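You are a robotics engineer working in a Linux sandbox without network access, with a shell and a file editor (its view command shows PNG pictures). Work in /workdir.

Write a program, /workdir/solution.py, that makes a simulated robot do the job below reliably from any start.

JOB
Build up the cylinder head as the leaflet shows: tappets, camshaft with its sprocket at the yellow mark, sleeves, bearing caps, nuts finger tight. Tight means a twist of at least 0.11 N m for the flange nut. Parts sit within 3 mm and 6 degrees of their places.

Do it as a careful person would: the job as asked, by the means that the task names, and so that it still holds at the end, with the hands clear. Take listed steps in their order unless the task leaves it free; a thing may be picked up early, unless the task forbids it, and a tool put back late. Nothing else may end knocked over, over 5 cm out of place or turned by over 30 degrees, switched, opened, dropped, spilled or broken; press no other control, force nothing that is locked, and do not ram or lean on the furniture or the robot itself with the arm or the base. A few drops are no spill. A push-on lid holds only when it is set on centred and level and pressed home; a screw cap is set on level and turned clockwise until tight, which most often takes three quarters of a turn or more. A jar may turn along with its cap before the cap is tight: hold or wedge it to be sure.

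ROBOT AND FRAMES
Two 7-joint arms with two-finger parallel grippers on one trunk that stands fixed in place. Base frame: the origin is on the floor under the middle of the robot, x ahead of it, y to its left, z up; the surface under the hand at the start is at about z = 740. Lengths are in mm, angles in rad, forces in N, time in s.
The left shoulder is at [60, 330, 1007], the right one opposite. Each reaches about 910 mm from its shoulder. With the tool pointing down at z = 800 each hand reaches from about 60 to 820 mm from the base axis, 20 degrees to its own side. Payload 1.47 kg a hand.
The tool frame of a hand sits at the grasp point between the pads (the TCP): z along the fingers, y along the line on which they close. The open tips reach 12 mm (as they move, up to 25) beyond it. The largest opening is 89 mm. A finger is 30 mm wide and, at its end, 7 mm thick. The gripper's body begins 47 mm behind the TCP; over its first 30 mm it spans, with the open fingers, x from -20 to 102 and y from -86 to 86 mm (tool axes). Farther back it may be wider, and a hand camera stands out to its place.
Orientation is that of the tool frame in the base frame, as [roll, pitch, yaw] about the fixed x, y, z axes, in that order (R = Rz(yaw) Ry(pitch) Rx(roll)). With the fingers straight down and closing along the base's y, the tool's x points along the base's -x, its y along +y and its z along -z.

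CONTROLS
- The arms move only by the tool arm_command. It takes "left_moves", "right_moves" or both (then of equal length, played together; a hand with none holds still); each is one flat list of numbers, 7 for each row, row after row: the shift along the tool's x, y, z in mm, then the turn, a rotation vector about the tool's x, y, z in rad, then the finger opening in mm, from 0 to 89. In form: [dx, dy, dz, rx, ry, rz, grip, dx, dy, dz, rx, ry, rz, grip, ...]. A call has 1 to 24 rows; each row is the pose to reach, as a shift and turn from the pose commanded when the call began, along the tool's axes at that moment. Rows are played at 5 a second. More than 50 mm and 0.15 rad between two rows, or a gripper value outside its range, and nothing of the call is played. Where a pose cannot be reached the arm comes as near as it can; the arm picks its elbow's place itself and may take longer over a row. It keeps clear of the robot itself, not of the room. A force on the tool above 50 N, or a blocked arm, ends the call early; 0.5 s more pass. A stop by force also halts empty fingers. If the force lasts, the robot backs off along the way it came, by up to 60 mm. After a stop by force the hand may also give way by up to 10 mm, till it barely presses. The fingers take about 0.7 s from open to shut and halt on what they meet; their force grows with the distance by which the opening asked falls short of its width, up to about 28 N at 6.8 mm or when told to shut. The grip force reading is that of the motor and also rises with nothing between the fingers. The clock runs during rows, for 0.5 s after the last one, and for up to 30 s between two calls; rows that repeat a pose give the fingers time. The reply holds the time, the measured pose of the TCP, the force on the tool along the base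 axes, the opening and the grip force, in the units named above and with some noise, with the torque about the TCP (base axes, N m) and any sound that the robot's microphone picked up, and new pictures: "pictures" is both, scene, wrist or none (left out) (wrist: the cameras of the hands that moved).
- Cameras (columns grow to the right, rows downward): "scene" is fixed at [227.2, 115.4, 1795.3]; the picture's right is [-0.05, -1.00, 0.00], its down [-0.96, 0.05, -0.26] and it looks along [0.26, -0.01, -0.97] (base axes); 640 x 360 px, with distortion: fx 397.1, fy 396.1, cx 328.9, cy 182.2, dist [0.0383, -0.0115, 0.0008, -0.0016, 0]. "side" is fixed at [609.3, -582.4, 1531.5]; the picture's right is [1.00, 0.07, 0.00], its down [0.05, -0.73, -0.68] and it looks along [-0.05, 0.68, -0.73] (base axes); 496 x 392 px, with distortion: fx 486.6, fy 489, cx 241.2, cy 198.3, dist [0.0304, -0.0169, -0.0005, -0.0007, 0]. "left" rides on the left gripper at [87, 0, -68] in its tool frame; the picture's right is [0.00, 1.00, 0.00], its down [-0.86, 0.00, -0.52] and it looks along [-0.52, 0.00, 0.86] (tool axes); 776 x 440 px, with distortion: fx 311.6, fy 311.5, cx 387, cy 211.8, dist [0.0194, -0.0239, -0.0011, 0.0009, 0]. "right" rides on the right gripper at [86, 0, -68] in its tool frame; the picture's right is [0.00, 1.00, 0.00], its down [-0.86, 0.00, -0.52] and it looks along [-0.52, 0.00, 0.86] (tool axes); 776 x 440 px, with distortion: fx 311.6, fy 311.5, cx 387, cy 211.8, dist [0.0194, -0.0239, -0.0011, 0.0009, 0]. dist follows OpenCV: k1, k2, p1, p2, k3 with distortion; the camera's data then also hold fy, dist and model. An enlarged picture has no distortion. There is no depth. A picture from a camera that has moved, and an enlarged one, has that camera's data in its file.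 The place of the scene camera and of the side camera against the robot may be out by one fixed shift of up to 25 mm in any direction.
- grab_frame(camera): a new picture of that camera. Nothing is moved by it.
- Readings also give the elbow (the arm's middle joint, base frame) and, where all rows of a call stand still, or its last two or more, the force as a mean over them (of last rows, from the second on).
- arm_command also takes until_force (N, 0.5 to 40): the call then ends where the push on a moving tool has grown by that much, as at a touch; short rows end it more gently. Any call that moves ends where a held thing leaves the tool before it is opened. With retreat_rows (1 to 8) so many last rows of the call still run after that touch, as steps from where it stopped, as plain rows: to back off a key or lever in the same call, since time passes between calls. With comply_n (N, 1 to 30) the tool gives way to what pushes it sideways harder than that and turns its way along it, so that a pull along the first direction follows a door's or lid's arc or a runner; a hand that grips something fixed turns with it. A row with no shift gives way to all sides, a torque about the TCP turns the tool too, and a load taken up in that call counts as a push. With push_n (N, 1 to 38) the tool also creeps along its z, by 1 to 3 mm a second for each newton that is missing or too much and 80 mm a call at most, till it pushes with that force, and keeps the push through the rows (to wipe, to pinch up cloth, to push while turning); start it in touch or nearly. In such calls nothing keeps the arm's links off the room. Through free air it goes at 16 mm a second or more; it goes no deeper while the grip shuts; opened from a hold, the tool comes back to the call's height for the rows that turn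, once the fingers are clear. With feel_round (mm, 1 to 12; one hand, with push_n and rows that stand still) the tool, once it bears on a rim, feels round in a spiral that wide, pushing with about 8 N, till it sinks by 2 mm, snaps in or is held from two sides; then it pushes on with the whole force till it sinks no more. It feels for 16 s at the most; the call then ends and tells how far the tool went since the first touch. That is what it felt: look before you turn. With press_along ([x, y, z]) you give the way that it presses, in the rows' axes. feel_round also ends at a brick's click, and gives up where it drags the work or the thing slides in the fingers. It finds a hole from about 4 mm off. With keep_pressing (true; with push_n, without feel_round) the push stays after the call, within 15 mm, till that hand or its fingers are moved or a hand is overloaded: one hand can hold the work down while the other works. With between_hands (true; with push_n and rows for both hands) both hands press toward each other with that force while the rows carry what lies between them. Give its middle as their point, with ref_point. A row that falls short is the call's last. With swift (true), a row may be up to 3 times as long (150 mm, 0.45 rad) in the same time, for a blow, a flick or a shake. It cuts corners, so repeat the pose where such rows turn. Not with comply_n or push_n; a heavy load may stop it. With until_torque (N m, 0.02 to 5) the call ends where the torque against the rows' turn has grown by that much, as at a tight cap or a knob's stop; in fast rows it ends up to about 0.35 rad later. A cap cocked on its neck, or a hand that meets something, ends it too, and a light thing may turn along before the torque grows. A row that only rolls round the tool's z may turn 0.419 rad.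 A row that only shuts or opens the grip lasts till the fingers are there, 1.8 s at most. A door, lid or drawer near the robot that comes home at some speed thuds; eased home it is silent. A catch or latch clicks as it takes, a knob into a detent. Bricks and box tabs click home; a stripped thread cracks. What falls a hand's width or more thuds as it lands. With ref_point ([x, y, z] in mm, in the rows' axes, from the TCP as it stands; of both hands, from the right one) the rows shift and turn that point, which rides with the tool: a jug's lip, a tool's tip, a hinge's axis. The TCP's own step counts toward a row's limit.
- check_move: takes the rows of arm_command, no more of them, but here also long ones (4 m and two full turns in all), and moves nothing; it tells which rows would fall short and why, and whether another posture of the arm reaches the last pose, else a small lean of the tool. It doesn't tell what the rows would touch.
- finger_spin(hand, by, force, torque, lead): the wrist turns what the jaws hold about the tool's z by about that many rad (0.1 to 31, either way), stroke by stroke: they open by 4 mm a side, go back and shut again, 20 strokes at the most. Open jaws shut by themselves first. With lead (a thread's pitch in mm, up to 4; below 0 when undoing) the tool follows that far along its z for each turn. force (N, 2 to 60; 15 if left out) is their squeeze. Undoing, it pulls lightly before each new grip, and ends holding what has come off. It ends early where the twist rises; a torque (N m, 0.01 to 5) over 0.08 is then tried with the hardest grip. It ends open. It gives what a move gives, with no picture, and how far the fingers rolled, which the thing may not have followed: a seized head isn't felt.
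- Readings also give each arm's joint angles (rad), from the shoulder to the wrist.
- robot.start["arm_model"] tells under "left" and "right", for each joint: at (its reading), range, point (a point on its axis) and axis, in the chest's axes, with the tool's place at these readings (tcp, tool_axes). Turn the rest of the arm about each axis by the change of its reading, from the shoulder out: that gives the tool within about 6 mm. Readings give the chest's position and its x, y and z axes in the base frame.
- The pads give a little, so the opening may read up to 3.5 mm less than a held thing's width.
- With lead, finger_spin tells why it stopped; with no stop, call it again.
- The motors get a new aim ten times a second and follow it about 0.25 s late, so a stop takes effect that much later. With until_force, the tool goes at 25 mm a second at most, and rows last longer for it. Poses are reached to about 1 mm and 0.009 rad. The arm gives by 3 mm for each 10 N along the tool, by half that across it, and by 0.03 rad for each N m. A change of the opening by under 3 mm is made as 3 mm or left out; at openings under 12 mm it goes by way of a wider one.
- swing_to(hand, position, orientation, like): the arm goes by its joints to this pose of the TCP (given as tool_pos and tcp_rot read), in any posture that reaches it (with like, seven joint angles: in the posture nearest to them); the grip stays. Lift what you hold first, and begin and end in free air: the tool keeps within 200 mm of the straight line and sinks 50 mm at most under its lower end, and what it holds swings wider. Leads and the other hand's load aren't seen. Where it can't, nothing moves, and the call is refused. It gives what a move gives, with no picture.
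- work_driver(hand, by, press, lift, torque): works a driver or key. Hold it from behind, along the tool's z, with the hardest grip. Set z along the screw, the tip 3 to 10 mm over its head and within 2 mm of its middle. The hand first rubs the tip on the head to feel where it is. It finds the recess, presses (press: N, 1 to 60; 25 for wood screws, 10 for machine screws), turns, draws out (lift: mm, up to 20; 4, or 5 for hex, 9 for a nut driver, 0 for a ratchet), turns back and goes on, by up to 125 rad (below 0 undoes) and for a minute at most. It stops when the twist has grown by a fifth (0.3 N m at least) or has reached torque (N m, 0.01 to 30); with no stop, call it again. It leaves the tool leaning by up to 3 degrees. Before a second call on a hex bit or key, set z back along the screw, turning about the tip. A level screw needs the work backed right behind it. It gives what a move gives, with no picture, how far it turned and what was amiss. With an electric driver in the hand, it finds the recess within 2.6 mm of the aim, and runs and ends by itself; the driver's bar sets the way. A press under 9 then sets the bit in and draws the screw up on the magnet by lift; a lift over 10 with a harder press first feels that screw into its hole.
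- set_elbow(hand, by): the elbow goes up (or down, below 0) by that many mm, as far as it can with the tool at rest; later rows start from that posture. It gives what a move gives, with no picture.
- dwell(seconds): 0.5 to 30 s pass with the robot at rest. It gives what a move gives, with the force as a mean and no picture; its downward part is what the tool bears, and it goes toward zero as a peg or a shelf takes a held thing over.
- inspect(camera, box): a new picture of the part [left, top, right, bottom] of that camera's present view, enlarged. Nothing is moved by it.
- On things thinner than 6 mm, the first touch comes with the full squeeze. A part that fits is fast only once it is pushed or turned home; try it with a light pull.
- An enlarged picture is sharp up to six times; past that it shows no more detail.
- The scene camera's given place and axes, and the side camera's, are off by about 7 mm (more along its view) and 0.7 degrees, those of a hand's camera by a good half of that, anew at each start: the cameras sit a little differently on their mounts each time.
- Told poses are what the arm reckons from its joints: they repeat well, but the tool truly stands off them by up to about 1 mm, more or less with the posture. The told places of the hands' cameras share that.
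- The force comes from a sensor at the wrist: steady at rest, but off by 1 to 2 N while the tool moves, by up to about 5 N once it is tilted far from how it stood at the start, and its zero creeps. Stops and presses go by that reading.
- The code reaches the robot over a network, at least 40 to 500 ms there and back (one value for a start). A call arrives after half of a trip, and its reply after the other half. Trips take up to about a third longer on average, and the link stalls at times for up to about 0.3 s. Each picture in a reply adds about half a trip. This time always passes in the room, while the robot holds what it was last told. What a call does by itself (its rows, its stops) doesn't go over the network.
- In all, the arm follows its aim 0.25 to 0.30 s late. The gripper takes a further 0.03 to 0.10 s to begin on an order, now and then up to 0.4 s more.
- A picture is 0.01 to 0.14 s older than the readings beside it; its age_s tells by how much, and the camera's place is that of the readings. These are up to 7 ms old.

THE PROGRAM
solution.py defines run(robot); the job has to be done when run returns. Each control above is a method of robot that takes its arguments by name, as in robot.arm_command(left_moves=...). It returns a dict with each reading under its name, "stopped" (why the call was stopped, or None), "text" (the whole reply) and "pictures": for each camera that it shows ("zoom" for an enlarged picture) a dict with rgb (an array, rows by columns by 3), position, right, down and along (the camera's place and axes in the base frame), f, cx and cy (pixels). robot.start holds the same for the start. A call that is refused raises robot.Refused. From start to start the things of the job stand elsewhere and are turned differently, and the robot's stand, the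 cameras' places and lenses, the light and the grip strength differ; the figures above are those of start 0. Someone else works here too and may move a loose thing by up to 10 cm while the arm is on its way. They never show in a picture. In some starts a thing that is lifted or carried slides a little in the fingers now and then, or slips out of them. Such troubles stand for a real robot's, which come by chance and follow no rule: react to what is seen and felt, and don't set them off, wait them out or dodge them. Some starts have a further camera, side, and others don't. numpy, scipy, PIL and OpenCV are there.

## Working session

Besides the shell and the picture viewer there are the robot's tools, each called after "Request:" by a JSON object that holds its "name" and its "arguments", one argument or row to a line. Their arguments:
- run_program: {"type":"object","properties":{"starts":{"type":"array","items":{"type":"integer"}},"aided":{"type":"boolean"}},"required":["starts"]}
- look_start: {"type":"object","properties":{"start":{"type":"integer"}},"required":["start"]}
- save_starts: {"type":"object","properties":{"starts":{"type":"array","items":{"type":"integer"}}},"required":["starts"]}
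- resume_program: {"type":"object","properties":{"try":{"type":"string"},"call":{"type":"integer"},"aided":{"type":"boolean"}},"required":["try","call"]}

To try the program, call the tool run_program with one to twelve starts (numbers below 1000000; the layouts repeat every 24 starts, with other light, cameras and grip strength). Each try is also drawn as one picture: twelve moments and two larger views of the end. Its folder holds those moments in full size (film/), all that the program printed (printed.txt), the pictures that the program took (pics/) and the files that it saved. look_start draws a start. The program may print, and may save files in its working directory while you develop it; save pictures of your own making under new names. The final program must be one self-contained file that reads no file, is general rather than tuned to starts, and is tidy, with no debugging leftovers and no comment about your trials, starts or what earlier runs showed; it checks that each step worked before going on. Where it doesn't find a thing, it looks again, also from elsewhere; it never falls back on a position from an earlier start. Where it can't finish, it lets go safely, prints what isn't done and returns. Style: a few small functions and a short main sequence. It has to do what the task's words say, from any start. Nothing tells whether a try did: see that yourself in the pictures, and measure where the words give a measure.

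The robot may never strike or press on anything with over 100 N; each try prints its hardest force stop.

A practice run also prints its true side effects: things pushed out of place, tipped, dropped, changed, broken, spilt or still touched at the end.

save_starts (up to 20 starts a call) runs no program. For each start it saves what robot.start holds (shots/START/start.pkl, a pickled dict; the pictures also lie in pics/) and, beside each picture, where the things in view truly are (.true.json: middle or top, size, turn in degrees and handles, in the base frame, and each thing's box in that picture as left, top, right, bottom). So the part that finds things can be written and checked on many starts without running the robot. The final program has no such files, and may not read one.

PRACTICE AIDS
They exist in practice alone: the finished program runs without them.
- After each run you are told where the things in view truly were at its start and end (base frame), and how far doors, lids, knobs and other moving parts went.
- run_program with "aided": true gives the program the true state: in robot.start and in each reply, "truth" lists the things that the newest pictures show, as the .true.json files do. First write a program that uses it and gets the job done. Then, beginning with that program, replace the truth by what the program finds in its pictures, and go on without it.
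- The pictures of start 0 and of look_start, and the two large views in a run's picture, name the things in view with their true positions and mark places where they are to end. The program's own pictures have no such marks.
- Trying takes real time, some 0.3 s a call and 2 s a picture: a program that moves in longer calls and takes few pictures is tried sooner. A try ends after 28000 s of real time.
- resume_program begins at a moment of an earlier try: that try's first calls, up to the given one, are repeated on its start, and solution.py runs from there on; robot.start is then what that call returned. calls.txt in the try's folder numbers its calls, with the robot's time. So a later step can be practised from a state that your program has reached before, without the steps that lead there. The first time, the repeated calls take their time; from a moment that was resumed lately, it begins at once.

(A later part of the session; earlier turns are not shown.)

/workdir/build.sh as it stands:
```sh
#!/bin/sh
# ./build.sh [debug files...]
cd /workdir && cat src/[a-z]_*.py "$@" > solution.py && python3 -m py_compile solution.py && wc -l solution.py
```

```bash
cd /workdir; ./build.sh; cat src/a_geometry.py
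```

```text
1636 solution.py
"""Build up the cylinder head: tappets, camshaft, sleeves, bearing caps, nuts.

Poses are 4x4 matrices in the base frame, lengths mm, angles rad. The head's own
frame has x towards the yellow mark, y towards the leaflet and z up from the bench.
"""
import itertools
from contextlib import suppress
from copy import copy
from dataclasses import dataclass, field, replace
from functools import lru_cache

import cv2
import numpy as np
from numpy.linalg import inv, norm
from scipy.ndimage import find_objects, label, map_coordinates, maximum_filter
from scipy.optimize import differential_evolution, least_squares
from scipy.spatial.transform import Rotation

BENCH = 740.0
QUARTER = np.pi / 2
ALL_ROUND = np.radians(np.arange(0, 360, 10))


class Trouble(Exception):
    """A step did not work."""


# ---------------------------------------------------------------- geometry

def frame(x=0.0, y=0.0, z=0.0, yaw=0.0, pitch=0.0, roll=0.0):
    (sr, sp, sy), (cr, cp, cy) = np.sin([roll, pitch, yaw]), np.cos([roll, pitch, yaw])
    return np.array([[cy * cp, cy * sp * sr - sy * cr, cy * sp * cr + sy * sr, x],
                     [sy * cp, sy * sp * sr + cy * cr, sy * sp * cr - cy * sr, y],
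                     [-sp, cp * sr, cp * cr, z], [0, 0, 0, 1]])


def from_twist(twist):
    """The pose for a shift and a rotation vector."""
    pose = frame(*twist[:3])
    pose[:3, :3] = Rotation.from_rotvec(twist[3:]).as_matrix()
    return pose


def to_twist(pose):
    return np.r_[pose[:3, 3], Rotation.from_matrix(pose[:3, :3]).as_rotvec()]


def apply(pose, points):
    return np.asarray(points, float) @ pose[:3, :3].T + pose[:3, 3]


def raised(pose, by):
    return frame(z=by) @ pose


def spun(pose, turn, about=None):
    """The pose turned about the upright through a point, or through its own origin."""
    pivot = frame(*(pose[:3, 3] if about is None else about))
    return pivot @ frame(yaw=turn) @ inv(pivot) @ pose


def heading(pose):
    return np.arctan2(pose[1, 0], pose[0, 0])


def apart(a, b):
    return norm(a[:3, 3] - b[:3, 3])


def unit(vectors):
    return vectors / (norm(vectors, axis=-1, keepdims=True) + 1e-9)


def outline(corners, spacing):
    """Points along a closed polygon, each followed by the direction of its side."""
    rows = []
    for a, b in zip(corners, np.roll(corners, -1, axis=0)):
        count = int(np.ceil(norm(b - a) / spacing - 1e-6))
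        rows += [np.r_[a + (b - a) * (k + 0.5) / count, unit(b - a)] for k in range(count)]
    return np.array(rows)


def ring(radius, z, x=0.0, y=0.0, sides=32, spacing=9.0):
    angles = np.arange(sides) * 2 * np.pi / sides
    return outline(np.c_[x + radius * np.cos(angles), y + radius * np.sin(angles), np.full(sides, z)], spacing)


@dataclass
class Solid:
    """A box about the origin of `pose` whose four edges along z are rounded."""
    pose: np.ndarray
    half: tuple
    radius: float = 0.0

    def moved(self, pose):
        return Solid(pose @ self.pose, self.half, self.radius)

    def rim(self, z, spacing):
        corners = []
        for k, signs in enumerate([(1, 1), (-1, 1), (-1, -1), (1, -1)]):
            centre = (np.array(self.half[:2]) - self.radius) * signs
            for angle in np.linspace(k, k + 1, 9) * QUARTER:
                corners.append([*(centre + self.radius * np.array([np.cos(angle), np.sin(angle)])), z])
        rows = outline(np.array(corners), spacing)
        return np.c_[apply(self.pose, rows[:, :3]), rows[:, 3:] @ self.pose[:3, :3].T]

    def flanks(self, eye, spacing):
        """The two lines that bound a cylinder as seen from `eye`."""
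        x, y, _ = apply(inv(self.pose), eye)
        spread = np.arccos(min(1.0, self.radius / (np.hypot(x, y) + 1e-9)))
        heights = np.arange(spacing / 2 - self.half[2], self.half[2], spacing)
        points = [[self.radius * np.cos(a), self.radius * np.sin(a), z]
                  for a in np.arctan2(y, x) + np.array([-spread, spread]) for z in heights]
        return np.c_[apply(self.pose, points), np.tile(self.pose[:3, 2], (len(points), 1))]

    def skin(self, spacing):
        axes = [np.linspace(-h, h, 1 + int(np.ceil(2 * h / spacing))) for h in self.half]
        points = np.array(list(itertools.product(*axes)))
        return apply(self.pose, points[(np.abs(points) >= np.array(self.half) - 1e-6).any(1)])


def block(x0, x1, y0, y1, z0, z1, radius=0.0):
    half = abs(x1 - x0) / 2, abs(y1 - y0) / 2, abs(z1 - z0) / 2
    return Solid(frame((x0 + x1) / 2, (y0 + y1) / 2, (z0 + z1) / 2), half, radius)


def post(radius, z0, z1, x=0.0, y=0.0):
    return Solid(frame(x, y, (z0 + z1) / 2), (radius, radius, (z1 - z0) / 2), radius)


def rod(radius, x0, x1, y=0.0, z=0.0):
    return Solid(frame((x0 + x1) / 2, y, z, pitch=QUARTER), (radius, radius, (x1 - x0) / 2), radius)


def distance_to(solids):
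    """A function that gives each point's distance from the nearest solid, negative inside."""
    poses = np.array([inv(s.pose) for s in solids])
    halves = np.array([s.half for s in solids])[:, :, None]
    radii = np.array([s.radius for s in solids])[:, None]

    def distance(points):
        x, y, z = (np.abs(poses[:, :3, :3] @ points.T + poses[:, :3, 3:]) - halves).transpose(1, 0, 2)
        return corner(corner(x + radii, y + radii) - radii, z).min(0)

    def corner(a, b):
        return np.sqrt(np.maximum(a, 0) ** 2 + np.maximum(b, 0) ** 2) + np.minimum(np.maximum(a, b), 0)

    return distance


def within(reach, point, solids):
    """The solids that come this near to the point, and the bench."""
    return [solid for solid in solids if distance_to([solid])(point[None])[0] < reach] + [post(3000, 0, BENCH)]


@dataclass(eq=False)
class Shape:
    """What a part looks like: its body, its sharp edges, the height of its main face and the turns that change its look."""
    name: str
    solids: list
    edges: np.ndarray
    face: float
    cylinders: list = field(default_factory=list)
    turns: tuple = (0.0,)

    def middle(self, pose):
        return apply(pose, [0, 0, self.face / 2])

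    def laid(self, pose, place):
        """The pose, shifted so that the part rests on the place."""
        return frame(*place - np.r_[self.middle(pose)[:2], apply(pose, self.edges[:, :3])[:, 2].min()]) @ pose

    def placed(self, pose):
        return [solid.moved(pose) for solid in self.solids]

    def visible(self, pose, eye, blockers=()):
        """The edge points that can be seen and told apart from `eye`, and the edges' directions there."""
        local_eye = apply(inv(pose), eye)
        rows = np.vstack([self.edges] + [c.flanks(local_eye, 1.5) for c in self.cylinders])
        points, directions = apply(pose, rows[:, :3]), rows[:, 3:] @ pose[:3, :3].T
        distance = distance_to(self.placed(pose) + list(blockers))
        rays, length = unit(eye - points), norm(eye - points, axis=1) - 30
        travelled, clear = np.full(len(points), 1.0), np.ones(len(points), bool)
        for step in range(16):
            going = clear & (travelled < length)
            room = distance(points[going] + rays[going] * travelled[going, None])
            clear[going] = room > -0.25
            travelled[going] += np.maximum(room, 1.0 + step / 2)
        _, distinct = np.unique(np.round(rays[clear] * length.mean()), axis=0, return_index=True)
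        return points[clear][distinct], directions[clear][distinct]


# ---------------------------------------------------------------- the parts

BORES = {-119: 14.0, -81: 16.5, -19: 16.5, 19: 14.0, 81: 14.0, 119: 16.5}   # x: tappet radius
TOWERS = (-50, 50)
STUD_Y = 26
BORE_RIM, TOWER_TOP, STUD_TOP = 76.0, 109.7, 139.0


def head_shape():
    solids = [block(-171, 171, -69.5, 69.5, 0, 6), block(-148, 148, -57.5, 57.5, 6, 58), block(-132, 132, -60, 60, 14, 50)]
    edges = [block(-148, 148, -57.5, 57.5, 58, 66).rim(4, 3.0)]
    for side in (-1, 1):
        solids += [block(-148, 148, 51.5 * side, 57.5 * side, 50, 66), block(142 * side, 148 * side, -57.5, 57.5, 50, 66)]
    for x, radius in BORES.items():
        solids.append(post(radius + 3.5, 50, BORE_RIM, x))
        edges += [ring(radius + 3.5, BORE_RIM, x), ring(radius + 1.25, BORE_RIM, x)]
    for x in TOWERS:
        tower = block(x - 9.75, x + 9.75, -35.75, 35.75, 50, TOWER_TOP, 9.75)
        top = tower.rim(tower.half[2], 2.0)
        solids.append(tower)
        edges += [top[np.abs(top[:, 1]) > 14], ring(6.65, TOWER_TOP, x, -STUD_Y)]
        for y in (-STUD_Y, STUD_Y):
            solids += [post(4, TOWER_TOP, STUD_TOP - 2, x, y), post(3, STUD_TOP - 2, STUD_TOP, x, y)]
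            edges.append(ring(3, STUD_TOP, x, y))
    return Shape("head", solids, np.vstack(edges), BORE_RIM)


def tappet_shape(name, radius):
    """Closed at the top and hollow from below."""
    body = post(radius, 0, 28)
    edges = [ring(radius - 0.2, 27.6, sides=64), ring(radius, 1), ring(radius - 0.9, 0), ring(radius - 2, 0, sides=64)]
    return Shape(name, [body], np.vstack(edges), 28, [body])


def sleeve_shape():
    body = post(6, 0, 16)
    return Shape("sleeve", [body], np.vstack([ring(r, z) for r in (4.3, 6) for z in (0, 16)]), 16, [body])


def cap_shape():
    """The arrow and the wide hole are at -y, as on the head."""
    body = block(-9.85, 9.85, -35.85, 35.85, 0, 20, 9.85)
    arrow = outline(np.array([[0, -8.5, 20.3], [6, 3.5, 20.3], [-6, 3.5, 20.3]]), 1.5)
    foot = body.rim(-10, 4.0)
    edges = [body.rim(10, 2.0), foot[np.abs(foot[:, 1]) > 14], arrow]
    edges += [ring(radius, z, y=y) for radius, y in ((6.7, -STUD_Y), (4.75, STUD_Y)) for z in (0, 20)]
    notches = rod(12, -9.85, 9.85, z=-0.6)
    edges += [rim[rim[:, 2] > 0] for rim in (notches.rim(-9.85, 2.0), notches.rim(9.85, 2.0))]
    ends = [post(9.85, 0, 20, y=y) for y in (-STUD_Y, STUD_Y)]
    return Shape("bearing cap", [body], np.vstack(edges), 20, ends, np.radians(np.arange(0, 360, 6)))


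def nut_shape():
    """Two flats face along y."""
    edges = [ring(7.5, 11.5, sides=6, spacing=0.8), ring(4.3, 11.5), ring(9, 2), ring(9, 0), ring(4.3, 0)]
    return Shape("nut", [post(9, 0, 2), post(6.9, 2, 11.5)], np.vstack(edges), 11.5, turns=np.radians([0, 15, 30, 45]))


def lobe_outline(x, angle):
    """A base circle and a smaller nose circle, `angle` from +y towards +z, joined by their tangents."""
    normals = np.array([[0, np.cos(a), np.sin(a)] for a in np.arange(40) * np.pi / 20])
    nose = 12 * np.array([0, np.cos(angle), np.sin(angle)])
    return outline(np.where((normals @ nose + 7 > 13)[:, None], nose + 7 * normals, 13 * normals) + [x, 0, 0], 2.5)


def camshaft_shape():
    """The axis is x, with the origin midway between the journals and the sprocket at +x."""
    cylinders = [rod(10.3, -135, 155)] + [rod(12, x - 11, x + 11) for x in TOWERS]
    solids = cylinders + [rod(15.5, 36, 39), rod(15.5, 61, 64), rod(25, 155, 162)]
    edges = [s.rim(end * s.half[2], 9.0) for s in solids for end in (-1, 1)]
    for x, angle in zip(BORES, np.radians([266, 26, 146, 26, 146, 266])):
        solids = solids + [rod(13, x - 6, x + 6), rod(7, x - 6, x + 6, 12 * np.cos(angle), 12 * np.sin(angle))]
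        edges += [lobe_outline(x - 6, angle), lobe_outline(x + 6, angle)]
    return Shape("camshaft", solids, np.vstack(edges), 0, cylinders, np.radians(np.arange(0, 360, 3)))


HEAD, CAMSHAFT, SLEEVE, CAP, NUT = head_shape(), camshaft_shape(), sleeve_shape(), cap_shape(), nut_shape()
SMALL_TAPPET, LARGE_TAPPET = tappet_shape("small tappet", 14.0), tappet_shape("large tappet", 16.5)


@dataclass(eq=False)
class Part:
    shape: Shape
    pose: np.ndarray

    @property
    def solids(self):
        return self.shape.placed(self.pose)

    @property
    def middle(self):
        return self.shape.middle(self.pose)

    @property
    def upright(self):
        return self.pose[2, 2] > 0.9


SEATS = [   # in the head's frame and in the leaflet's order; of the tappets, the cramped ones come first
    *(Part(SMALL_TAPPET if BORES[x] < 15 else LARGE_TAPPET, frame(x, 0, 61)) for x in (19, -19, 81, -81, -119, 119)),
    Part(CAMSHAFT, frame(0, 0, 110)),
    *(Part(SLEEVE, frame(x, -STUD_Y, 105)) for x in TOWERS),
    *(Part(CAP, frame(x, 0, 111)) for x in TOWERS),
    *(Part(NUT, frame(x, y, 131)) for y in (STUD_Y, -STUD_Y) for x in TOWERS),
]


def tip_length(gap):
    """How far the finger tips stand out beyond the TCP; they swing on 55 mm links."""
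    return np.sqrt(55 ** 2 - (gap / 2 - 9) ** 2) - 30


def finger_solids(gap):
    tip, solids = tip_length(gap), []
    for side in (-1, 1):
        for width, thickness, near, far in (15, 7, 0, 45), (8, 13, 11, 30), (14, 20, 27, 60), (8, 31, 38, 60):
            solids.append(block(-width, width, side * gap / 2, side * (gap / 2 + thickness), tip - far, tip - near))
    return solids


def body_solids(gap):
    """The finger links, the gripper's housing with the box on its back, and the camera."""
    links = 52 + 0.45 * gap
    return [block(-8, 8, -links, links, -80, -32), block(-22, 28, -52, 52, -85, -47), block(-37, 38, -52, 52, -200, -85),
            block(-56, -28, -17, 17, -125, -86), block(70, 110, -25, 25, -110, -55)]
```

```bash
cd /workdir; cat src/b_vision.py src/c_hand.py
```

```text
# ---------------------------------------------------------------- vision

class View:
    """One picture of a hand camera. `told` is the camera's pose as reported, `pose` as corrected."""

    def __init__(self, picture, correction):
        self.rgb = cv2.GaussianBlur(picture["rgb"].astype(np.float32), (0, 0), 0.8)
        self.told = frame(*picture["position"])
        self.told[:3, :3] = Rotation.from_matrix(np.c_[picture["right"], picture["down"], picture["along"]]).as_matrix()
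        self.pose = self.told @ correction
        self.eye = self.pose[:3, 3]
        self.focal = np.array([picture["f"], picture.get("fy", picture["f"])])
        self.centre = np.array([picture["cx"], picture["cy"]])
        self.size = np.array(self.rgb.shape[1::-1])
        self.lens = np.zeros(5) if picture.get("dist") is None else picture["dist"]
        self.fingers = []

    def project(self, points, pose=None):
        local = apply(inv(self.pose if pose is None else pose), points)
        x, y = np.clip(local[:, :2] / np.maximum(local[:, 2:], 1.0), -1.5, 1.5).T
        k1, k2, p1, p2, k3 = self.lens
        r2 = x * x + y * y
        bulge = 1 + r2 * (k1 + r2 * (k2 + r2 * k3))
        bent = np.c_[x * bulge + 2 * p1 * x * y + p2 * (r2 + 2 * x * x), y * bulge + 2 * p2 * x * y + p1 * (r2 + 2 * y * y)]
        return bent * self.focal + self.centre

    def inside(self, pixels, margin=4):
        return ((pixels > margin) & (pixels < self.size - 1 - margin)).all(-1)

    def pixel_size(self, point):
        return apply(inv(self.pose), point)[2] / self.focal[0]

    def colours(self, pixels):
        return np.stack([map_coordinates(self.rgb[..., c], [pixels[..., 1], pixels[..., 0]], order=1, mode="nearest")
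                         for c in range(3)], -1)

    def from_above(self, centre, half, step):
        """The level square about `centre` as if seen from straight above (columns x, rows y)."""
        ticks = np.arange(-int(half / step), int(half / step) + 1) * step
        x, y = np.meshgrid(ticks, ticks)
        pixels = self.project(centre + np.c_[x.ravel(), y.ravel(), np.zeros(x.size)]).reshape(*x.shape, 2)
        blur = step / self.pixel_size(centre) / 2
        rgb = cv2.GaussianBlur(self.rgb, (0, 0), blur) if blur > 0.7 else self.rgb
        return cv2.remap(rgb, pixels.astype(np.float32), None, cv2.INTER_LINEAR), self.inside(pixels), ticks


def edge_field(rgb):
    """Edge directions as doubled-angle vectors, of length near 1 at a clear edge in brightness and colour."""
    total = 0
    for layer, contrast in (rgb.mean(2), 6.0), (rgb[..., 0] - rgb[..., 2], 6.0):
        dx, dy = (cv2.Sobel(layer, cv2.CV_32F, *order) / 8 for order in ((1, 0), (0, 1)))
        total = total + np.array([dx * dx - dy * dy, 2 * dx * dy]) / (dx * dx + dy * dy + contrast ** 2) / 2
    return total


def search(view, shape, guess, half, turns=(0.0,), step=None, count=1, blockers=()):
    """Slide and turn the shape's edges over the picture, up to `half` from `guess`; the best poses."""
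    centre = np.r_[shape.middle(guess)[:2], apply(guess, [[0, 0, 0], [0, 0, shape.face]])[:, 2].max()]
    radius = norm(shape.edges[:, :3] - [0, 0, shape.face], axis=1).max() * 1.2
    step = max(step or radius / 120, view.pixel_size(centre))
    rgb, valid, ticks = view.from_above(centre, half + radius, step)
    edges = edge_field(rgb) * cv2.erode(valid.astype(np.uint8), None)
    reach = int(radius / step)
    best, best_turn = np.full(valid.shape, -1.0), np.zeros(valid.shape)
    for turn in turns:
        points, directions = shape.visible(spun(guess, turn, centre), view.eye, blockers)
        start, end = (view.eye + (p - view.eye) * (centre[2] - view.eye[2]) / (p[:, 2:] - view.eye[2])
                      for p in (points, points + directions / 10))
        angle = 2 * np.arctan2(*(end - start)[:, 1::-1].T)
        cells = np.clip(np.round((start - centre)[:, :2] / step).astype(int) + reach, 0, 2 * reach)
        score = np.zeros(valid.shape)
        for layer, weights in zip(edges, (-np.cos(angle), -np.sin(angle))):
            kernel = np.zeros((2 * reach + 1,) * 2, np.float32)
            np.add.at(kernel, (cells[:, 1], cells[:, 0]), weights / max(len(points), 1))
            score += cv2.filter2D(layer.astype(np.float32), -1, kernel, borderType=cv2.BORDER_CONSTANT)
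        best_turn[score > best] = turn
        best = np.maximum(best, score)
    best[~valid | (np.maximum(*np.meshgrid(abs(ticks), abs(ticks))) > half)] = -1
    rows, columns = np.nonzero((best == maximum_filter(best, max(3, int(10 / step)))) & (best > 0.1))
    order = np.argsort(-best[rows, columns])[:count]
    return [frame(ticks[c], ticks[r]) @ spun(guess, best_turn[r, c], centre) for r, c in zip(rows[order], columns[order])]


def edge_offsets(view, pixels, normals, span):
    """How far along its normal the clearest near edge lies from each pixel; nan where there is none."""
    steps = np.arange(-span - 1, span + 1.01, 0.5)
    line = pixels[:, None] + normals[:, None] * steps[:, None]
    along = normals[:, None, ::-1] * [1, -1]
    profile = np.mean([view.colours(line + k * along) for k in (-1.5, 0, 1.5)], 0)
    slope = norm(profile[:, 2:] - profile[:, :-2], axis=2)
    before, here, after = slope[:, :-2], slope[:, 1:-1], slope[:, 2:]
    peaks = (here >= before) & (here > after) & (here > np.minimum(4.0, 1.8 + 0.05 * profile[:, 2:-2].mean(2)))
    merit = peaks * here / (here + 12.0) * np.exp(-(steps[2:-2] / span) ** 2)
    pick = np.arange(len(pixels)), merit.argmax(1)
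    exact = (before[pick] - after[pick]) / np.minimum(before[pick] - 2 * here[pick] + after[pick], -1e-6) / 4
    return np.where(peaks[pick], steps[2:-2][pick[1]] + exact, np.nan)


FREE = np.array([5, 5, 5, 0.1, 0.1, 0.1])   # how far a fit may shift (mm) and turn (rad) a shape


def refine(view, shape, guess, slack, span=1.5, blockers=(), axes=None):
    """Fit the shape's edges to the picture, with `slack` along and about `axes` (its own if left out).

    Gives the pose and the share of the edges that were found."""
    axes = guess if axes is None else axes
    twist, pixel = np.zeros(6), view.pixel_size(guess[:3, 3])
    points, directions = shape.visible(guess, view.eye, view.fingers + list(blockers))
    shown = view.inside(view.project(points)) & (norm(np.cross(directions, unit(points - view.eye)), axis=1) > 0.3)
    points, directions = points[shown], directions[shown]
    if len(points) < 20:
        return guess, 0.0
    along = unit(view.project(points + directions / 10) - view.project(points))
    normals, local = along[:, ::-1] * [-1, 1], apply(inv(axes), points)

    def pixels_at(twist):
        return view.project(apply(axes @ from_twist(twist * slack), local))

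    for width in np.geomspace(max(span / pixel, 2.5), 2.0, 5):
        pixels = pixels_at(twist)
        offsets = edge_offsets(view, pixels, normals, width)
        found = np.isfinite(offsets)
        jacobian = np.stack([((pixels_at(twist + d) - pixels) * normals).sum(1) / 0.01 for d in np.eye(6) * 0.01], 1)[found]
        change = np.zeros(6)
        for _ in range(5):
            weights = 0.2 / (1 + ((offsets[found] - jacobian @ change) / (width / 3)) ** 2)
            change = np.linalg.solve(jacobian.T * weights @ jacobian + np.eye(6), jacobian.T * weights @ offsets[found] - twist)
        twist += change
    offsets = edge_offsets(view, pixels_at(twist), normals, 3.0 + 0.3 / pixel)
    return axes @ from_twist(twist * slack) @ inv(axes) @ guess, float(np.mean(np.abs(offsets) < 0.7 + 0.15 / pixel))


# ---------------------------------------------------------------- the arms

CLEAR, CRUISE = 918.0, 955.0   # TCP heights at which the fingers, and all that they may hold, are above the studs


def attitude(yaw, lean=0.0, roll=0.0):
    """Fingers down with the camera towards `yaw`, tips swung that way by `lean` and sideways by `roll`."""
    return frame(yaw=yaw, pitch=-lean, roll=np.pi + roll)


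class Hand:
    """One arm with its gripper and camera."""

    def __init__(self, robot, side):
        self.robot, self.side = robot, side
        self.note(robot.start)
        self.outward = 1 if side == "left" else -1
        self.shoulder = np.array(robot.start["chest position"]) + [60, 330 * self.outward, 0]
        self.grip = 89.0   # `aim` and `grip` are what the arm and the fingers were last told, `pose` and `gap` what they read
        self.correction = np.eye(4)
        self.lens = View(robot.start["pictures"][side], self.correction)
        self.mount = inv(self.pose) @ self.lens.told
        self.rest = frame(300, 400 * self.outward, 1120) @ attitude(0)
        self.head, self.shunned = None, []   # the head as this arm reckons it, and poses at which a step failed

    def reading(self, name):
        return np.array(self.reply[f"{self.side}_{name}"])

    def note(self, reply):
        self.reply = reply
        self.aim = self.pose = frame(*self.reading("tool_pos"), *self.reading("tcp_rot")[::-1])
        self.gap = float(self.reading("finger_gap"))

    def order(self, control, **arguments):
        try:
            self.note(control(**arguments))
        except self.robot.Refused as refusal:
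            raise Trouble(f"the {self.side} arm refused: {refusal}") from refusal

    def bearing(self, pose):
        return np.arctan2(*(pose[:3, 3] - self.shoulder)[1::-1])

    def winding(self, pose):
        """How far the wrist is turned from having the camera face away from the shoulder."""
        return heading(frame(yaw=-self.bearing(pose)) @ pose)

    def line(self, start, goal, step):
        """Poses at most `step` apart on the straight way to `goal`."""
        first, last = (np.array([*pose[:3, 3], self.bearing(pose) + self.winding(pose), np.arcsin(-pose[2, 0]),
                                 np.arctan2(-pose[2, 1], -pose[2, 2])]) for pose in (start, goal))
        count = 1 + int(max(apart(start, goal) / step, norm((last - first)[3:]) / 0.13))
        return [frame(*values) @ attitude(0) for values in np.linspace(first, last, count + 1)[1:]]

    def comfort(self, pose):
        """Room left (as mm) before the arm is stretched, folded up, against the trunk, straight in the wrist or wound up."""
        axis = pose[:3, 2]
        flange = pose[:3, 3] - 247 * axis - self.shoulder
        outward = unit(flange - axis * (flange @ axis))
        wrist = flange - 76 * outward
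        span, level = norm(wrist), norm(wrist[:2])
        slope = np.arctan2(wrist[2], level) - np.arccos(np.clip((span ** 2 + 34700) / (702.4 * span), -1, 1)) - 0.22
        forearm = np.r_[np.cos(slope) * wrist[:2] / level, np.sin(slope)]
        return min(644 - span, level - 200, flange[0] - 120, 150 * (forearm @ outward - 0.3), 500 * (-0.45 - axis[2]),
                   100 * (2.85 - abs(self.winding(pose))))

    def within_reach(self, pose):
        """The pose, moved towards or away from the shoulder as far as the arm needs."""
        way = np.r_[unit((pose[:3, 3] - self.shoulder)[:2]), 0]
        shifted = (frame(*way * by) @ pose for by in sorted(range(-300, 301, 5), key=abs))
        return next((p for p in shifted if self.comfort(p) > 5), pose)

    def play(self, poses, grips=None, **options):
        """One row for each pose; tells whether the call was stopped."""
        back, grips = inv(self.aim), grips or [self.grip] * len(poses)
        rows = [float(v) for pose, grip in zip(poses, grips) for v in (*to_twist(back @ pose), grip)]
        self.order(self.robot.arm_command, **{f"{self.side}_moves": rows}, **options)
        stopped = self.reply["stopped"] is not None
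        self.aim, self.grip = self.pose if stopped or "push_n" in options else poses[-1], grips[-1]
        return stopped

    def move(self, *goals, step=45.0):
        """Go straight from pose to pose through free air."""
        path = [pose for start, goal in zip((self.aim, *goals), goals) for pose in self.line(start, goal, step)]
        for first in range(0, len(path), 24):
            if self.play(path[first:first + 24]):
                raise Trouble(f"the {self.side} arm was {self.reply['stopped']}")
        lag = to_twist(inv(self.aim) @ self.pose)
        self.aim = self.aim @ from_twist(lag if norm(lag[:3]) > 1.5 else 0.35 * lag)

    def feel(self, goal, force=6.0, step=2.5):
        """Go slowly to the pose; tells whether something was met on the way."""
        path = self.line(self.aim, goal, step)
        return any(self.play(path[first:first + 24], until_force=force) for first in range(0, len(path), 24))

    def feel_round(self):
        """Circle under a light push until what is held sinks into its seat."""
        self.play([self.aim] * 2, push_n=10.0, feel_round=3.0, press_along=(-self.aim[2, :3]).tolist())

    def bear_down(self, force, floor):
        """Push straight down in small steps, easing off any side load, but no lower than `floor`."""
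        for _ in range(20):
            load = self.reading("wrist_force")
            step = frame(*0.25 * load[:2], -min(4.0, 0.6 * (force - load[2]) + 0.5))
            if load[2] > force - 1 or self.pose[2, 3] < floor or self.play([step @ self.aim] * 2):
                return

    def set_grip(self, gap):
        self.play([self.aim], [np.clip(gap, 0.0, 89.0)])

    def settle(self, goal):
        """Go to the pose and take out what the arm falls short by."""
        for allowed in 2, 2, 3:
            self.move(goal, step=20.0)
            if apart(self.pose, goal) > 0.9:
                self.play([goal] * 2)
            if apart(self.pose, goal) < allowed:
                return
        raise Trouble(f"the {self.side} arm fell short")

    def way_up(self, pose):
        clear = raised(pose, max(0.0, CLEAR - pose[2, 3]))
        return [clear, self.within_reach(raised(clear, max(0.0, CRUISE - clear[2, 3])))]

    def cross(self, goal, step=45.0):
        """Go up, and across to this high pose on a way that stays within reach."""
        clear, high = self.way_up(self.pose)
        self.move(clear, high, *map(self.within_reach, self.line(high, goal, step)), step=step)

    def travel(self, goal, step=45.0):
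        """Go up, across and down to the pose; where the arm does not follow, begin again from a fresh posture."""
        clear, high = self.way_up(goal)
        for _ in range(2):
            self.cross(high, step)
            if apart(self.pose, high) < 20:
                return self.move(clear, goal, step=step)
            self.park()
        raise Trouble(f"the {self.side} arm fell short")

    def swing_to_rest(self):
        """Take a fresh posture, elbow up and wrist unwound; where there is no way to it, try from farther out."""
        swivel = -self.outward * float(self.bearing(self.rest))
        for _ in range(3):
            with suppress(Trouble):
                return self.order(self.robot.swing_to, hand=self.side, position=self.rest[:3, 3].tolist(),
                                  orientation=[np.pi, 0.0, 0.0], like=[swivel, -0.7, 0.0, 2.2, 0.0, 1.6, swivel])
            with suppress(Trouble):
                self.play([frame(ahead) @ self.aim for ahead in (40, 80)])
                self.order(self.robot.set_elbow, hand=self.side, by=150.0)

    def park(self):
        if apart(self.pose, self.rest) > 10:
            self.cross(self.rest)
            self.swing_to_rest()

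    def look(self, at=None, width=None):
        """A picture, enlarged to about `width` mm around the point `at` if that is given."""
        if at is None:
            picture = self.robot.grab_frame(camera=self.side)["pictures"][self.side]
        else:
            self.lens.pose = self.pose @ self.mount @ self.correction
            size = self.lens.size
            half = size * np.clip(width / self.lens.pixel_size(at) / size[0], 1 / 6, 0.9) / 2
            centre = np.clip(self.lens.project([at])[0], half, size - half)
            box = [int(v) for v in (*(centre - half), *(centre + half))]
            picture = self.robot.inspect(camera=self.side, box=box)["pictures"]["zoom"]
        view = View(picture, self.correction)
        self.pose = view.told @ inv(self.mount)
        view.fingers = [solid.moved(self.pose) for solid in finger_solids(self.gap)]
        return view

    def camera_over(self, point, height, yaw=0.0, lean=0.54):
        """The tool pose, within reach, that has the camera `height` above the point."""
        turned = attitude(yaw, lean)
        return self.within_reach(frame(*point + [0, 0, height] - (turned @ self.mount)[:3, 3]) @ turned)


# ---------------------------------------------------------------- finding the head

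def fit_head(hand, guess, play):
    """The head's pose as one enlarged picture shows it; `play` is how far off the guess may be."""
    view = hand.look(apply(guess, [0, 0, 100]), 360)
    starts = [pose for by in (-8, 0, 8) for pose in search(view, HEAD, raised(guess, by), play, np.radians([-2, -1, 0, 1, 2]))]
    fits = [refine(view, HEAD, refine(view, HEAD, pose, FREE, 3.0)[0], FREE) for pose in starts]
    return view, *max(fits + [(guess, 0.0)], key=lambda fit: fit[1])


def find_head(hand):
    for x, y in (520, 40), (400, 40), (560, 200), (400, 200):
        hand.move(hand.camera_over(np.array([x, y * hand.outward, BENCH]), 470))
        view = hand.look()
        for pose in search(view, HEAD, frame(x + 60, 0, BENCH, -QUARTER), 330, np.radians(np.arange(-30, 31, 2)), count=3):
            pose = search(view, HEAD, pose, 30, np.radians([-2, -1, 0, 1, 2]))[0]
            _, pose, score = fit_head(hand, pose, 20)
            if score > 0.5:
                return frame(*pose[:2, 3], BENCH, heading(pose))
    raise Trouble("the cylinder head was not found")


def calibrate(hand, guess):
    """See the head from several sides; find where it stands and how the camera really sits on the hand."""
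    sightings = []
    for turn, lean, ahead in (0.0, 0.1, 60), (-1.1, 0.5, 0), (0.0, 0.7, -40), (1.1, 0.5, 0):
        yaw = hand.bearing(guess) * 0.7 + turn
        hand.move(hand.camera_over(apply(guess, [0, ahead, 0]), 370, yaw, lean))
        view, pose, score = fit_head(hand, guess, 20)
        if score > 0.5:
            points = HEAD.visible(pose, view.eye, view.fingers)[0][::5]
            points = points[view.inside(view.project(points))]
            sightings.append((view, apply(inv(pose), points), view.project(points), view.pixel_size(pose[:3, 3])))
    if len(sightings) < 3:
        raise Trouble(f"the {hand.side} camera did not see the head well")

    def misfit(values):
        head, correction = guess @ frame(*values[:4]), from_twist(values[4:])
        errors = [(view.project(apply(head, points), view.told @ correction) - pixels).ravel() * size / np.sqrt(len(points))
                  for view, points, pixels, size in sightings]
        return np.concatenate(errors + [[(head[2, 3] - BENCH) * 0.3], values[4:7] * 0.03, values[7:] * 20])

    values = least_squares(misfit, np.zeros(10), x_scale=[1, 1, 1, 0.01, 1, 1, 1, 0.01, 0.01, 0.01]).x
    hand.head, hand.correction = guess @ frame(*values[:4]), from_twist(values[4:])
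```

```bash
cd /workdir; cat src/d_parts.py
```

```text
# ---------------------------------------------------------------- finding the loose parts

SMALL_PARTS = [SMALL_TAPPET, LARGE_TAPPET, SLEEVE, CAP, NUT]
TILTS = [frame(pitch=tilt) for tilt in np.radians(range(-150, 181, 30))] + [frame(roll=-1.83), frame(roll=1.83)]   # how a fallen part may lie
PROPPED = [frame(roll=slope) @ frame(pitch=side * QUARTER) for slope in (-0.9, -0.46, 0.46, 0.9) for side in range(4)]   # a cap with one end up
LOOKOUTS = [(-140, -230), (-240, 0), (0, -70), (140, -230), (240, 0)]   # in the head's frame
FARTHER_LOOKOUTS = [(300, -160), (100, 120), (0, -300), (-300, -160), (-100, 120)]
CAMSHAFT_REST = [block(-75, 75, -28, 28, -34, -26)] + [block(x - 8, x + 8, -28, 28, -34, 0) for x in TOWERS]
ENGINE = [block(371, 800, 6, 128, 0, 12), block(380, 800, 12, 115, 0, 112), post(24, 100, 135, 435, 38)]   # bolted on beside the head


class Cell:
    """The two hands and all that is known about the bench. Mounted parts are in the head's frame."""

    def __init__(self, robot):
        self.hands = [Hand(robot, side) for side in ("left", "right")]
        self.at_work, self.head, self.loose, self.mounted, self.rest = None, None, [], [], []
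        self.found, self.views = [], {}   # the parts as first seen on the bench, and a picture from each lookout

    def note(self, part):
        self.loose.append(part)
        self.found.append(part)

    def misses(self, shape):
        return sum(part.shape is shape for part in self.loose + self.mounted) < sum(seat.shape is shape for seat in SEATS)

    def built(self, head):
        return [solid for part in self.mounted for solid in part.shape.placed(head @ part.pose)]

    def solids(self):
        fixed = [solid.moved(self.head) for solid in HEAD.solids + ENGINE]
        return fixed + self.built(self.head) + self.rest + [solid for part in self.loose for solid in part.solids]

    def without(self, part):
        cell = copy(self)
        cell.loose = [other for other in self.loose if other is not part]
        return cell

    def clear_for(self, hand):
        for other in self.hands:
            if other is not hand:
                other.park()
        self.at_work = hand
        return hand


def unlike_wood(rgb, valid):
    """Which cells show bare wood, and which differ clearly from the wood around them."""
    warmth = np.log((rgb[..., 0] + 5) / (rgb[..., 2] + 5))
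    warm = valid & (warmth > 0.2)
    usual = np.median(warmth[warm])
    wood = (valid & (abs(warmth - usual) < 0.55 * usual) & (rgb[..., 0] > 0.5 * np.median(rgb[warm, 0]))).astype(np.float32)
    ground = cv2.GaussianBlur(rgb * wood[..., None], (0, 0), 10) / (cv2.GaussianBlur(wood, (0, 0), 10)[..., None] + 1e-6)
    ratio = np.log((rgb + 10) / (ground + 10))
    return wood > 0, valid & ((abs(ratio).max(2) > 0.5) | (abs(ratio[..., 0] - ratio[..., 2]) > 0.55 * usual))


def islands(odd, wood):
    """The boxes of the small odd patches that have mostly wood around them."""
    patches, _ = label(cv2.morphologyEx(odd.astype(np.uint8), cv2.MORPH_CLOSE, None))
    for number, box in enumerate(find_objects(patches), 1):
        patch = (patches == number).astype(np.uint8)
        if patch.sum() > 20 and all(0 < side.start and side.stop < min(len(odd), side.start + 80) for side in box):
            shore = cv2.dilate(patch, None, iterations=7) > cv2.dilate(patch, None, iterations=2)
            if wood[shore].mean() > 0.62:
                yield box


def is_brass(view, shape, pose):
    top = apply(pose, np.vstack([ring(5.2, shape.face - depth)[:, :3] for depth in (0, 5)]))
    red, _, blue = view.colours(view.project(top)).T + 5
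    return np.median(red / blue) > 1.7


def locate(view, shape, guess, play, turns=(0.0,), count=1, blockers=()):
    """Fits of a part that rests near `guess`, as (pose, score), the best first."""
    poses = search(view, shape, guess, play, turns, count=count, blockers=view.fingers) + [guess] * (count == 1)
    poses += [pose @ frame(yaw=np.pi) for pose in poses if shape is CAP]
    slack = np.array([5, 5, 0, 0, 0, 0 if len(shape.turns) == 1 and abs(guess[2, 2]) > 0.9 else 0.2])
    fits = [refine(view, shape, pose, slack, blockers=blockers, axes=frame(*shape.middle(pose))) for pose in poses]
    return sorted(fits, key=lambda fit: -fit[1])


def identify(hand, cell, point, size, likeness=0.5):
    """Enlarge a spot on the bench and note the parts that stand there."""
    view, fits = hand.look(point, 2 * size + 70), []
    for shape in (shape for shape in SMALL_PARTS if shape is not CAP or size > 50):
        for pose, score in locate(view, shape, frame(*point[:2], BENCH), size / 2 + 8, shape.turns, 2):
            if score > likeness and is_brass(view, shape, pose) == (shape is SLEEVE):
                fits.append((score ** 2 * len(shape.visible(pose, view.eye)[0]), Part(shape, pose)))
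    for _, part in sorted(fits, key=lambda fit: -fit[0]):
        if distance_to(cell.solids())(part.middle[None])[0] > 5:
            cell.note(part)


class Overhead:
    """A picture redrawn as a map of the bench around a point, with the cells that show wood and those that do not."""

    def __init__(self, view, around, half):
        self.view, self.half, self.centre = view, half, np.r_[around[:2], BENCH + 10]
        self.rgb, self.valid, self.ticks = view.from_above(self.centre, half, 1.5)
        self.valid &= ~self.covered(view.fingers, 4)
        self.wood, self.odd = unlike_wood(self.rgb, self.valid)

    def covered(self, solids, margin=0):
        """Which cells the solids hide."""
        eye, mask = self.view.eye, np.zeros(self.rgb.shape[:2], np.uint8)
        for solid in solids:
            rays = solid.skin(1000) - eye
            points = eye + rays * (self.centre[2] - eye[2]) / np.minimum(rays[:, 2:], -5)
            cells = np.round(((points - self.centre)[:, :2] - self.ticks[0]) / 1.5).astype(np.int32)
            cv2.fillConvexPoly(mask, cv2.convexHull(cells), 1)
        return cv2.dilate(mask, np.ones((1 + 2 * int(margin / 1.5),) * 2, np.uint8)) > 0

    def shows_gone(self, part):
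        place = self.covered(part.solids)
        return (place.sum() > 50 and norm(part.middle - self.centre) < self.half - 40
                and self.valid[place].mean() > 0.9 and self.odd[place].mean() < 0.1)

    def differs_from(self, earlier):
        """Which cells have another brightness or colour than in an earlier picture from the same place."""
        rgb, valid, _ = earlier.from_above(self.centre, self.half, 1.5)
        new, old = (np.log(image + 20) @ np.float32([[0.3, 1.5], [0.4, 0], [0.3, -1.5]]) for image in (self.rgb, rgb))
        old += np.median((new - old)[self.wood & valid], axis=0)
        return valid & (np.maximum(new - cv2.dilate(old, None), cv2.erode(old, None) - new).max(2) > 0.25)


def take_stock(hand, cell, overhead):
    """Forget the parts that have gone from this map, and add those that stand alone on the bare bench."""
    cell.loose = [part for part in cell.loose if not overhead.shows_gone(part)]
    known, ticks = overhead.covered(cell.solids(), 6), overhead.ticks
    for rows, columns in islands(overhead.odd & ~known, overhead.wood & ~known):
        size = max(np.ptp(ticks[rows]), np.ptp(ticks[columns]))
        identify(hand, cell, overhead.centre + [ticks[columns].mean(), ticks[rows].mean(), 0], size)


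def find_camshaft(hand, cell, view):
    guess = frame(*view.eye[:2], BENCH + 34, heading(cell.head))
    for pose in search(view, CAMSHAFT, guess, 220, CAMSHAFT.turns, 2.0, 2, view.fingers):
        near = hand.look(pose[:3, 3], 380)
        for pose, score in locate(near, CAMSHAFT, pose, 25, np.radians([-2, -1, 0, 1, 2])):
            if score > 0.4:
                cell.note(Part(CAMSHAFT, pose))
                cell.rest = [solid.moved(pose) for solid in CAMSHAFT_REST]
                return


def find_by_outline(hand, cell, view, shape):
    """Look closely where the part's outline best suits the picture and nothing is known to stand."""
    room = distance_to(cell.solids() + view.fingers)
    poses = search(view, shape, frame(*view.eye[:2], BENCH), 220, shape.turns, 1.0, 25, view.fingers)
    points = [point for point in map(shape.middle, poses) if room(np.linspace(point, view.eye, 40)[:-6]).min() > 3]
    for point in points[:2]:
        if cell.misses(shape):
            identify(hand, cell, point, 60 if shape is CAP else 30, 0.65)


def vantage(cell, eyes, best_lean):
    """The hand, made ready, and its poses that bring the camera nearest to these points, looking down."""
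    options = []
    for hand, yaw, lean in itertools.product(cell.hands, (0, -0.6, 0.6, -1.2, 1.2), (0.3, 0.54)):
        poses = [hand.camera_over(np.array(eye), 0, yaw, lean) for eye in eyes]
        off = norm([(pose @ hand.mount)[:3, 3] - eye for pose, eye in zip(poses, eyes)])
        options.append((off + 20 * abs(yaw) + 60 * abs(lean - best_lean) + 10 * abs(hand.bearing(poses[0])), hand, poses))
    _, hand, poses = min(options, key=lambda option: option[0])
    cell.clear_for(hand).grip = 15.0
    return hand, poses


def look_down(cell, lookout):
    hand, poses = vantage(cell, [apply(cell.head, [*lookout, 340])], 0.54)
    hand.travel(poses[0])
    view = hand.look()
    return hand, Overhead(view, view.eye, 300)


def comb(cell, shape):
    """Go from lookout to lookout for as long as such a part is missing."""
    for lookout in LOOKOUTS + FARTHER_LOOKOUTS:
        if cell.misses(shape):
            hand, overhead = look_down(cell, lookout)
            if shape is CAMSHAFT:
                find_camshaft(hand, cell, overhead.view)
            else:
                find_by_outline(hand, cell, overhead.view, shape)


def survey(cell):
    """Note the parts that stand on the bench, and keep the pictures to compare with."""
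    for lookout in LOOKOUTS:
        hand, overhead = look_down(cell, lookout)
        cell.views[lookout] = overhead.view
        if cell.misses(CAMSHAFT):
            find_camshaft(hand, cell, overhead.view)
        take_stock(hand, cell, overhead)
    for shape in [CAMSHAFT] + SMALL_PARTS:
        comb(cell, shape)


# ---------------------------------------------------------------- finding a part that has fallen or been moved

def new_spots(cell, overhead, earlier, shape):
    """The points where something of about this size has appeared, the clearest first."""
    changed = overhead.differs_from(earlier) | overhead.covered([part.solids[0] for part in cell.found if part.shape is shape])
    known = overhead.covered(cell.built(cell.head) + [solid for part in cell.loose for solid in part.solids], 2)
    new = changed & ~known & (overhead.odd | overhead.covered(HEAD.placed(cell.head)))
    share = cv2.GaussianBlur(new.astype(np.float32), (0, 0), shape.face / 4)
    rows, columns = np.nonzero((share == maximum_filter(share, 25)) & (share > 0.35))
    solid, eye = distance_to(cell.solids()), overhead.view.eye
    for k in np.argsort(-share[rows, columns])[:4]:
        ray = np.linspace(eye, overhead.centre + [overhead.ticks[columns[k]], overhead.ticks[rows[k]], 0], 120)
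        hits = np.flatnonzero(solid(ray) < 0)
        yield ray[hits[0] - 4 if len(hits) else -1]


def changes(cell, shape):
    """Such points as seen from one lookout after another."""
    for lookout in LOOKOUTS:
        _, overhead = look_down(cell, lookout)
        cell.loose = [part for part in cell.loose if not overhead.shows_gone(part)]
        yield from new_spots(cell, overhead, cell.views[lookout], shape)


def fit_in_both(views, shape, pose, around):
    """Move a pose from the first picture along its line of sight until it suits the second too and rests on something.

    Gives the pose and its score."""
    sight, room = unit(shape.middle(pose) - views[0].eye), distance_to(around)

    def fit(view, start, slack, span):
        axes = frame(*shape.middle(start), np.arctan2(sight[1], sight[0]), np.arccos(sight[2]))
        found, score = refine(view, shape, start, np.array(slack), span, around, axes)
        return found, score - 0.015 * max(0, abs(room(apply(found, shape.edges[:, :3])).min()) - 2)

    pose, _ = max((fit(views[1], frame(*sight * by) @ pose, [0.5, 0.5, 4, 0.1, 0.1, 0.03], 2.0) for by in range(-30, 31, 5)),
                  key=lambda result: result[1])
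    for _ in range(2):
        pose, first = fit(views[0], pose, [2, 2, 0.1, 0.1, 0.1, 0.1], 1.5)
        pose, second = fit(views[1], pose, [0.5, 0.5, 3, 0.02, 0.02, 0.01], 1.0)
    sunk = BENCH - apply(pose, shape.edges[:, :3])[:, 2].min()
    return frame(*sight / sight[2] * sunk * (abs(sunk) < 5)) @ pose, (first + second) / 2


def examine(cell, shape, point):
    """See a spot from two sides; the best fit of the part there, however it may lie, as (pose, score)."""
    tilts, play = (TILTS + PROPPED, 36) if shape is CAP else (TILTS, 22)
    views, fits, around = [], [], within(80, point, cell.solids())
    hand, poses = vantage(cell, [[*(point + side * cell.head[:3, 0])[:2], BENCH + 320] for side in (-55, 55)], 0.3)
    for pose in poses:
        hand.travel(pose)
        views.append(hand.look(point, 30 + 5 * play))
    for tilt, pair in itertools.product(tilts, (views, views[::-1])):
        turns = shape.turns if abs(tilt[2, 2]) > 0.9 else ALL_ROUND[:18]
        for pose, score in locate(pair[0], shape, frame(*point - shape.middle(tilt)) @ tilt, play, turns, 2, around):
            pose, score = fit_in_both(pair, shape, pose, around) if score > 0.33 else (pose, score)
            if score > 0.5 and distance_to(around)(shape.middle(pose)[None])[0] > 2:
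                fits.append((pose, score))
    return max(fits, key=lambda fit: (fit[1] - 0.4) * sum(len(shape.visible(fit[0], view.eye, around)[0]) for view in views),
               default=(None, 0.0))


def search_for(cell, shape, hints=()):
    """If such a part is missing, look at the hinted points, then wherever something has changed, then all over the bench."""
    pose, score = None, 0.0
    for point in itertools.chain(hints, changes(cell, shape)) if cell.misses(shape) and shape in SMALL_PARTS else ():
        pose, score = max((pose, score), examine(cell, shape, point), key=lambda fit: fit[1])
        if score > 0.68:
            break
    else:
        comb(cell, shape)
    if score and cell.misses(shape):
        cell.loose.append(Part(shape, pose @ frame(z=shape.face, pitch=np.pi) if shape is SLEEVE and pose[2, 2] < 0 else pose))
```

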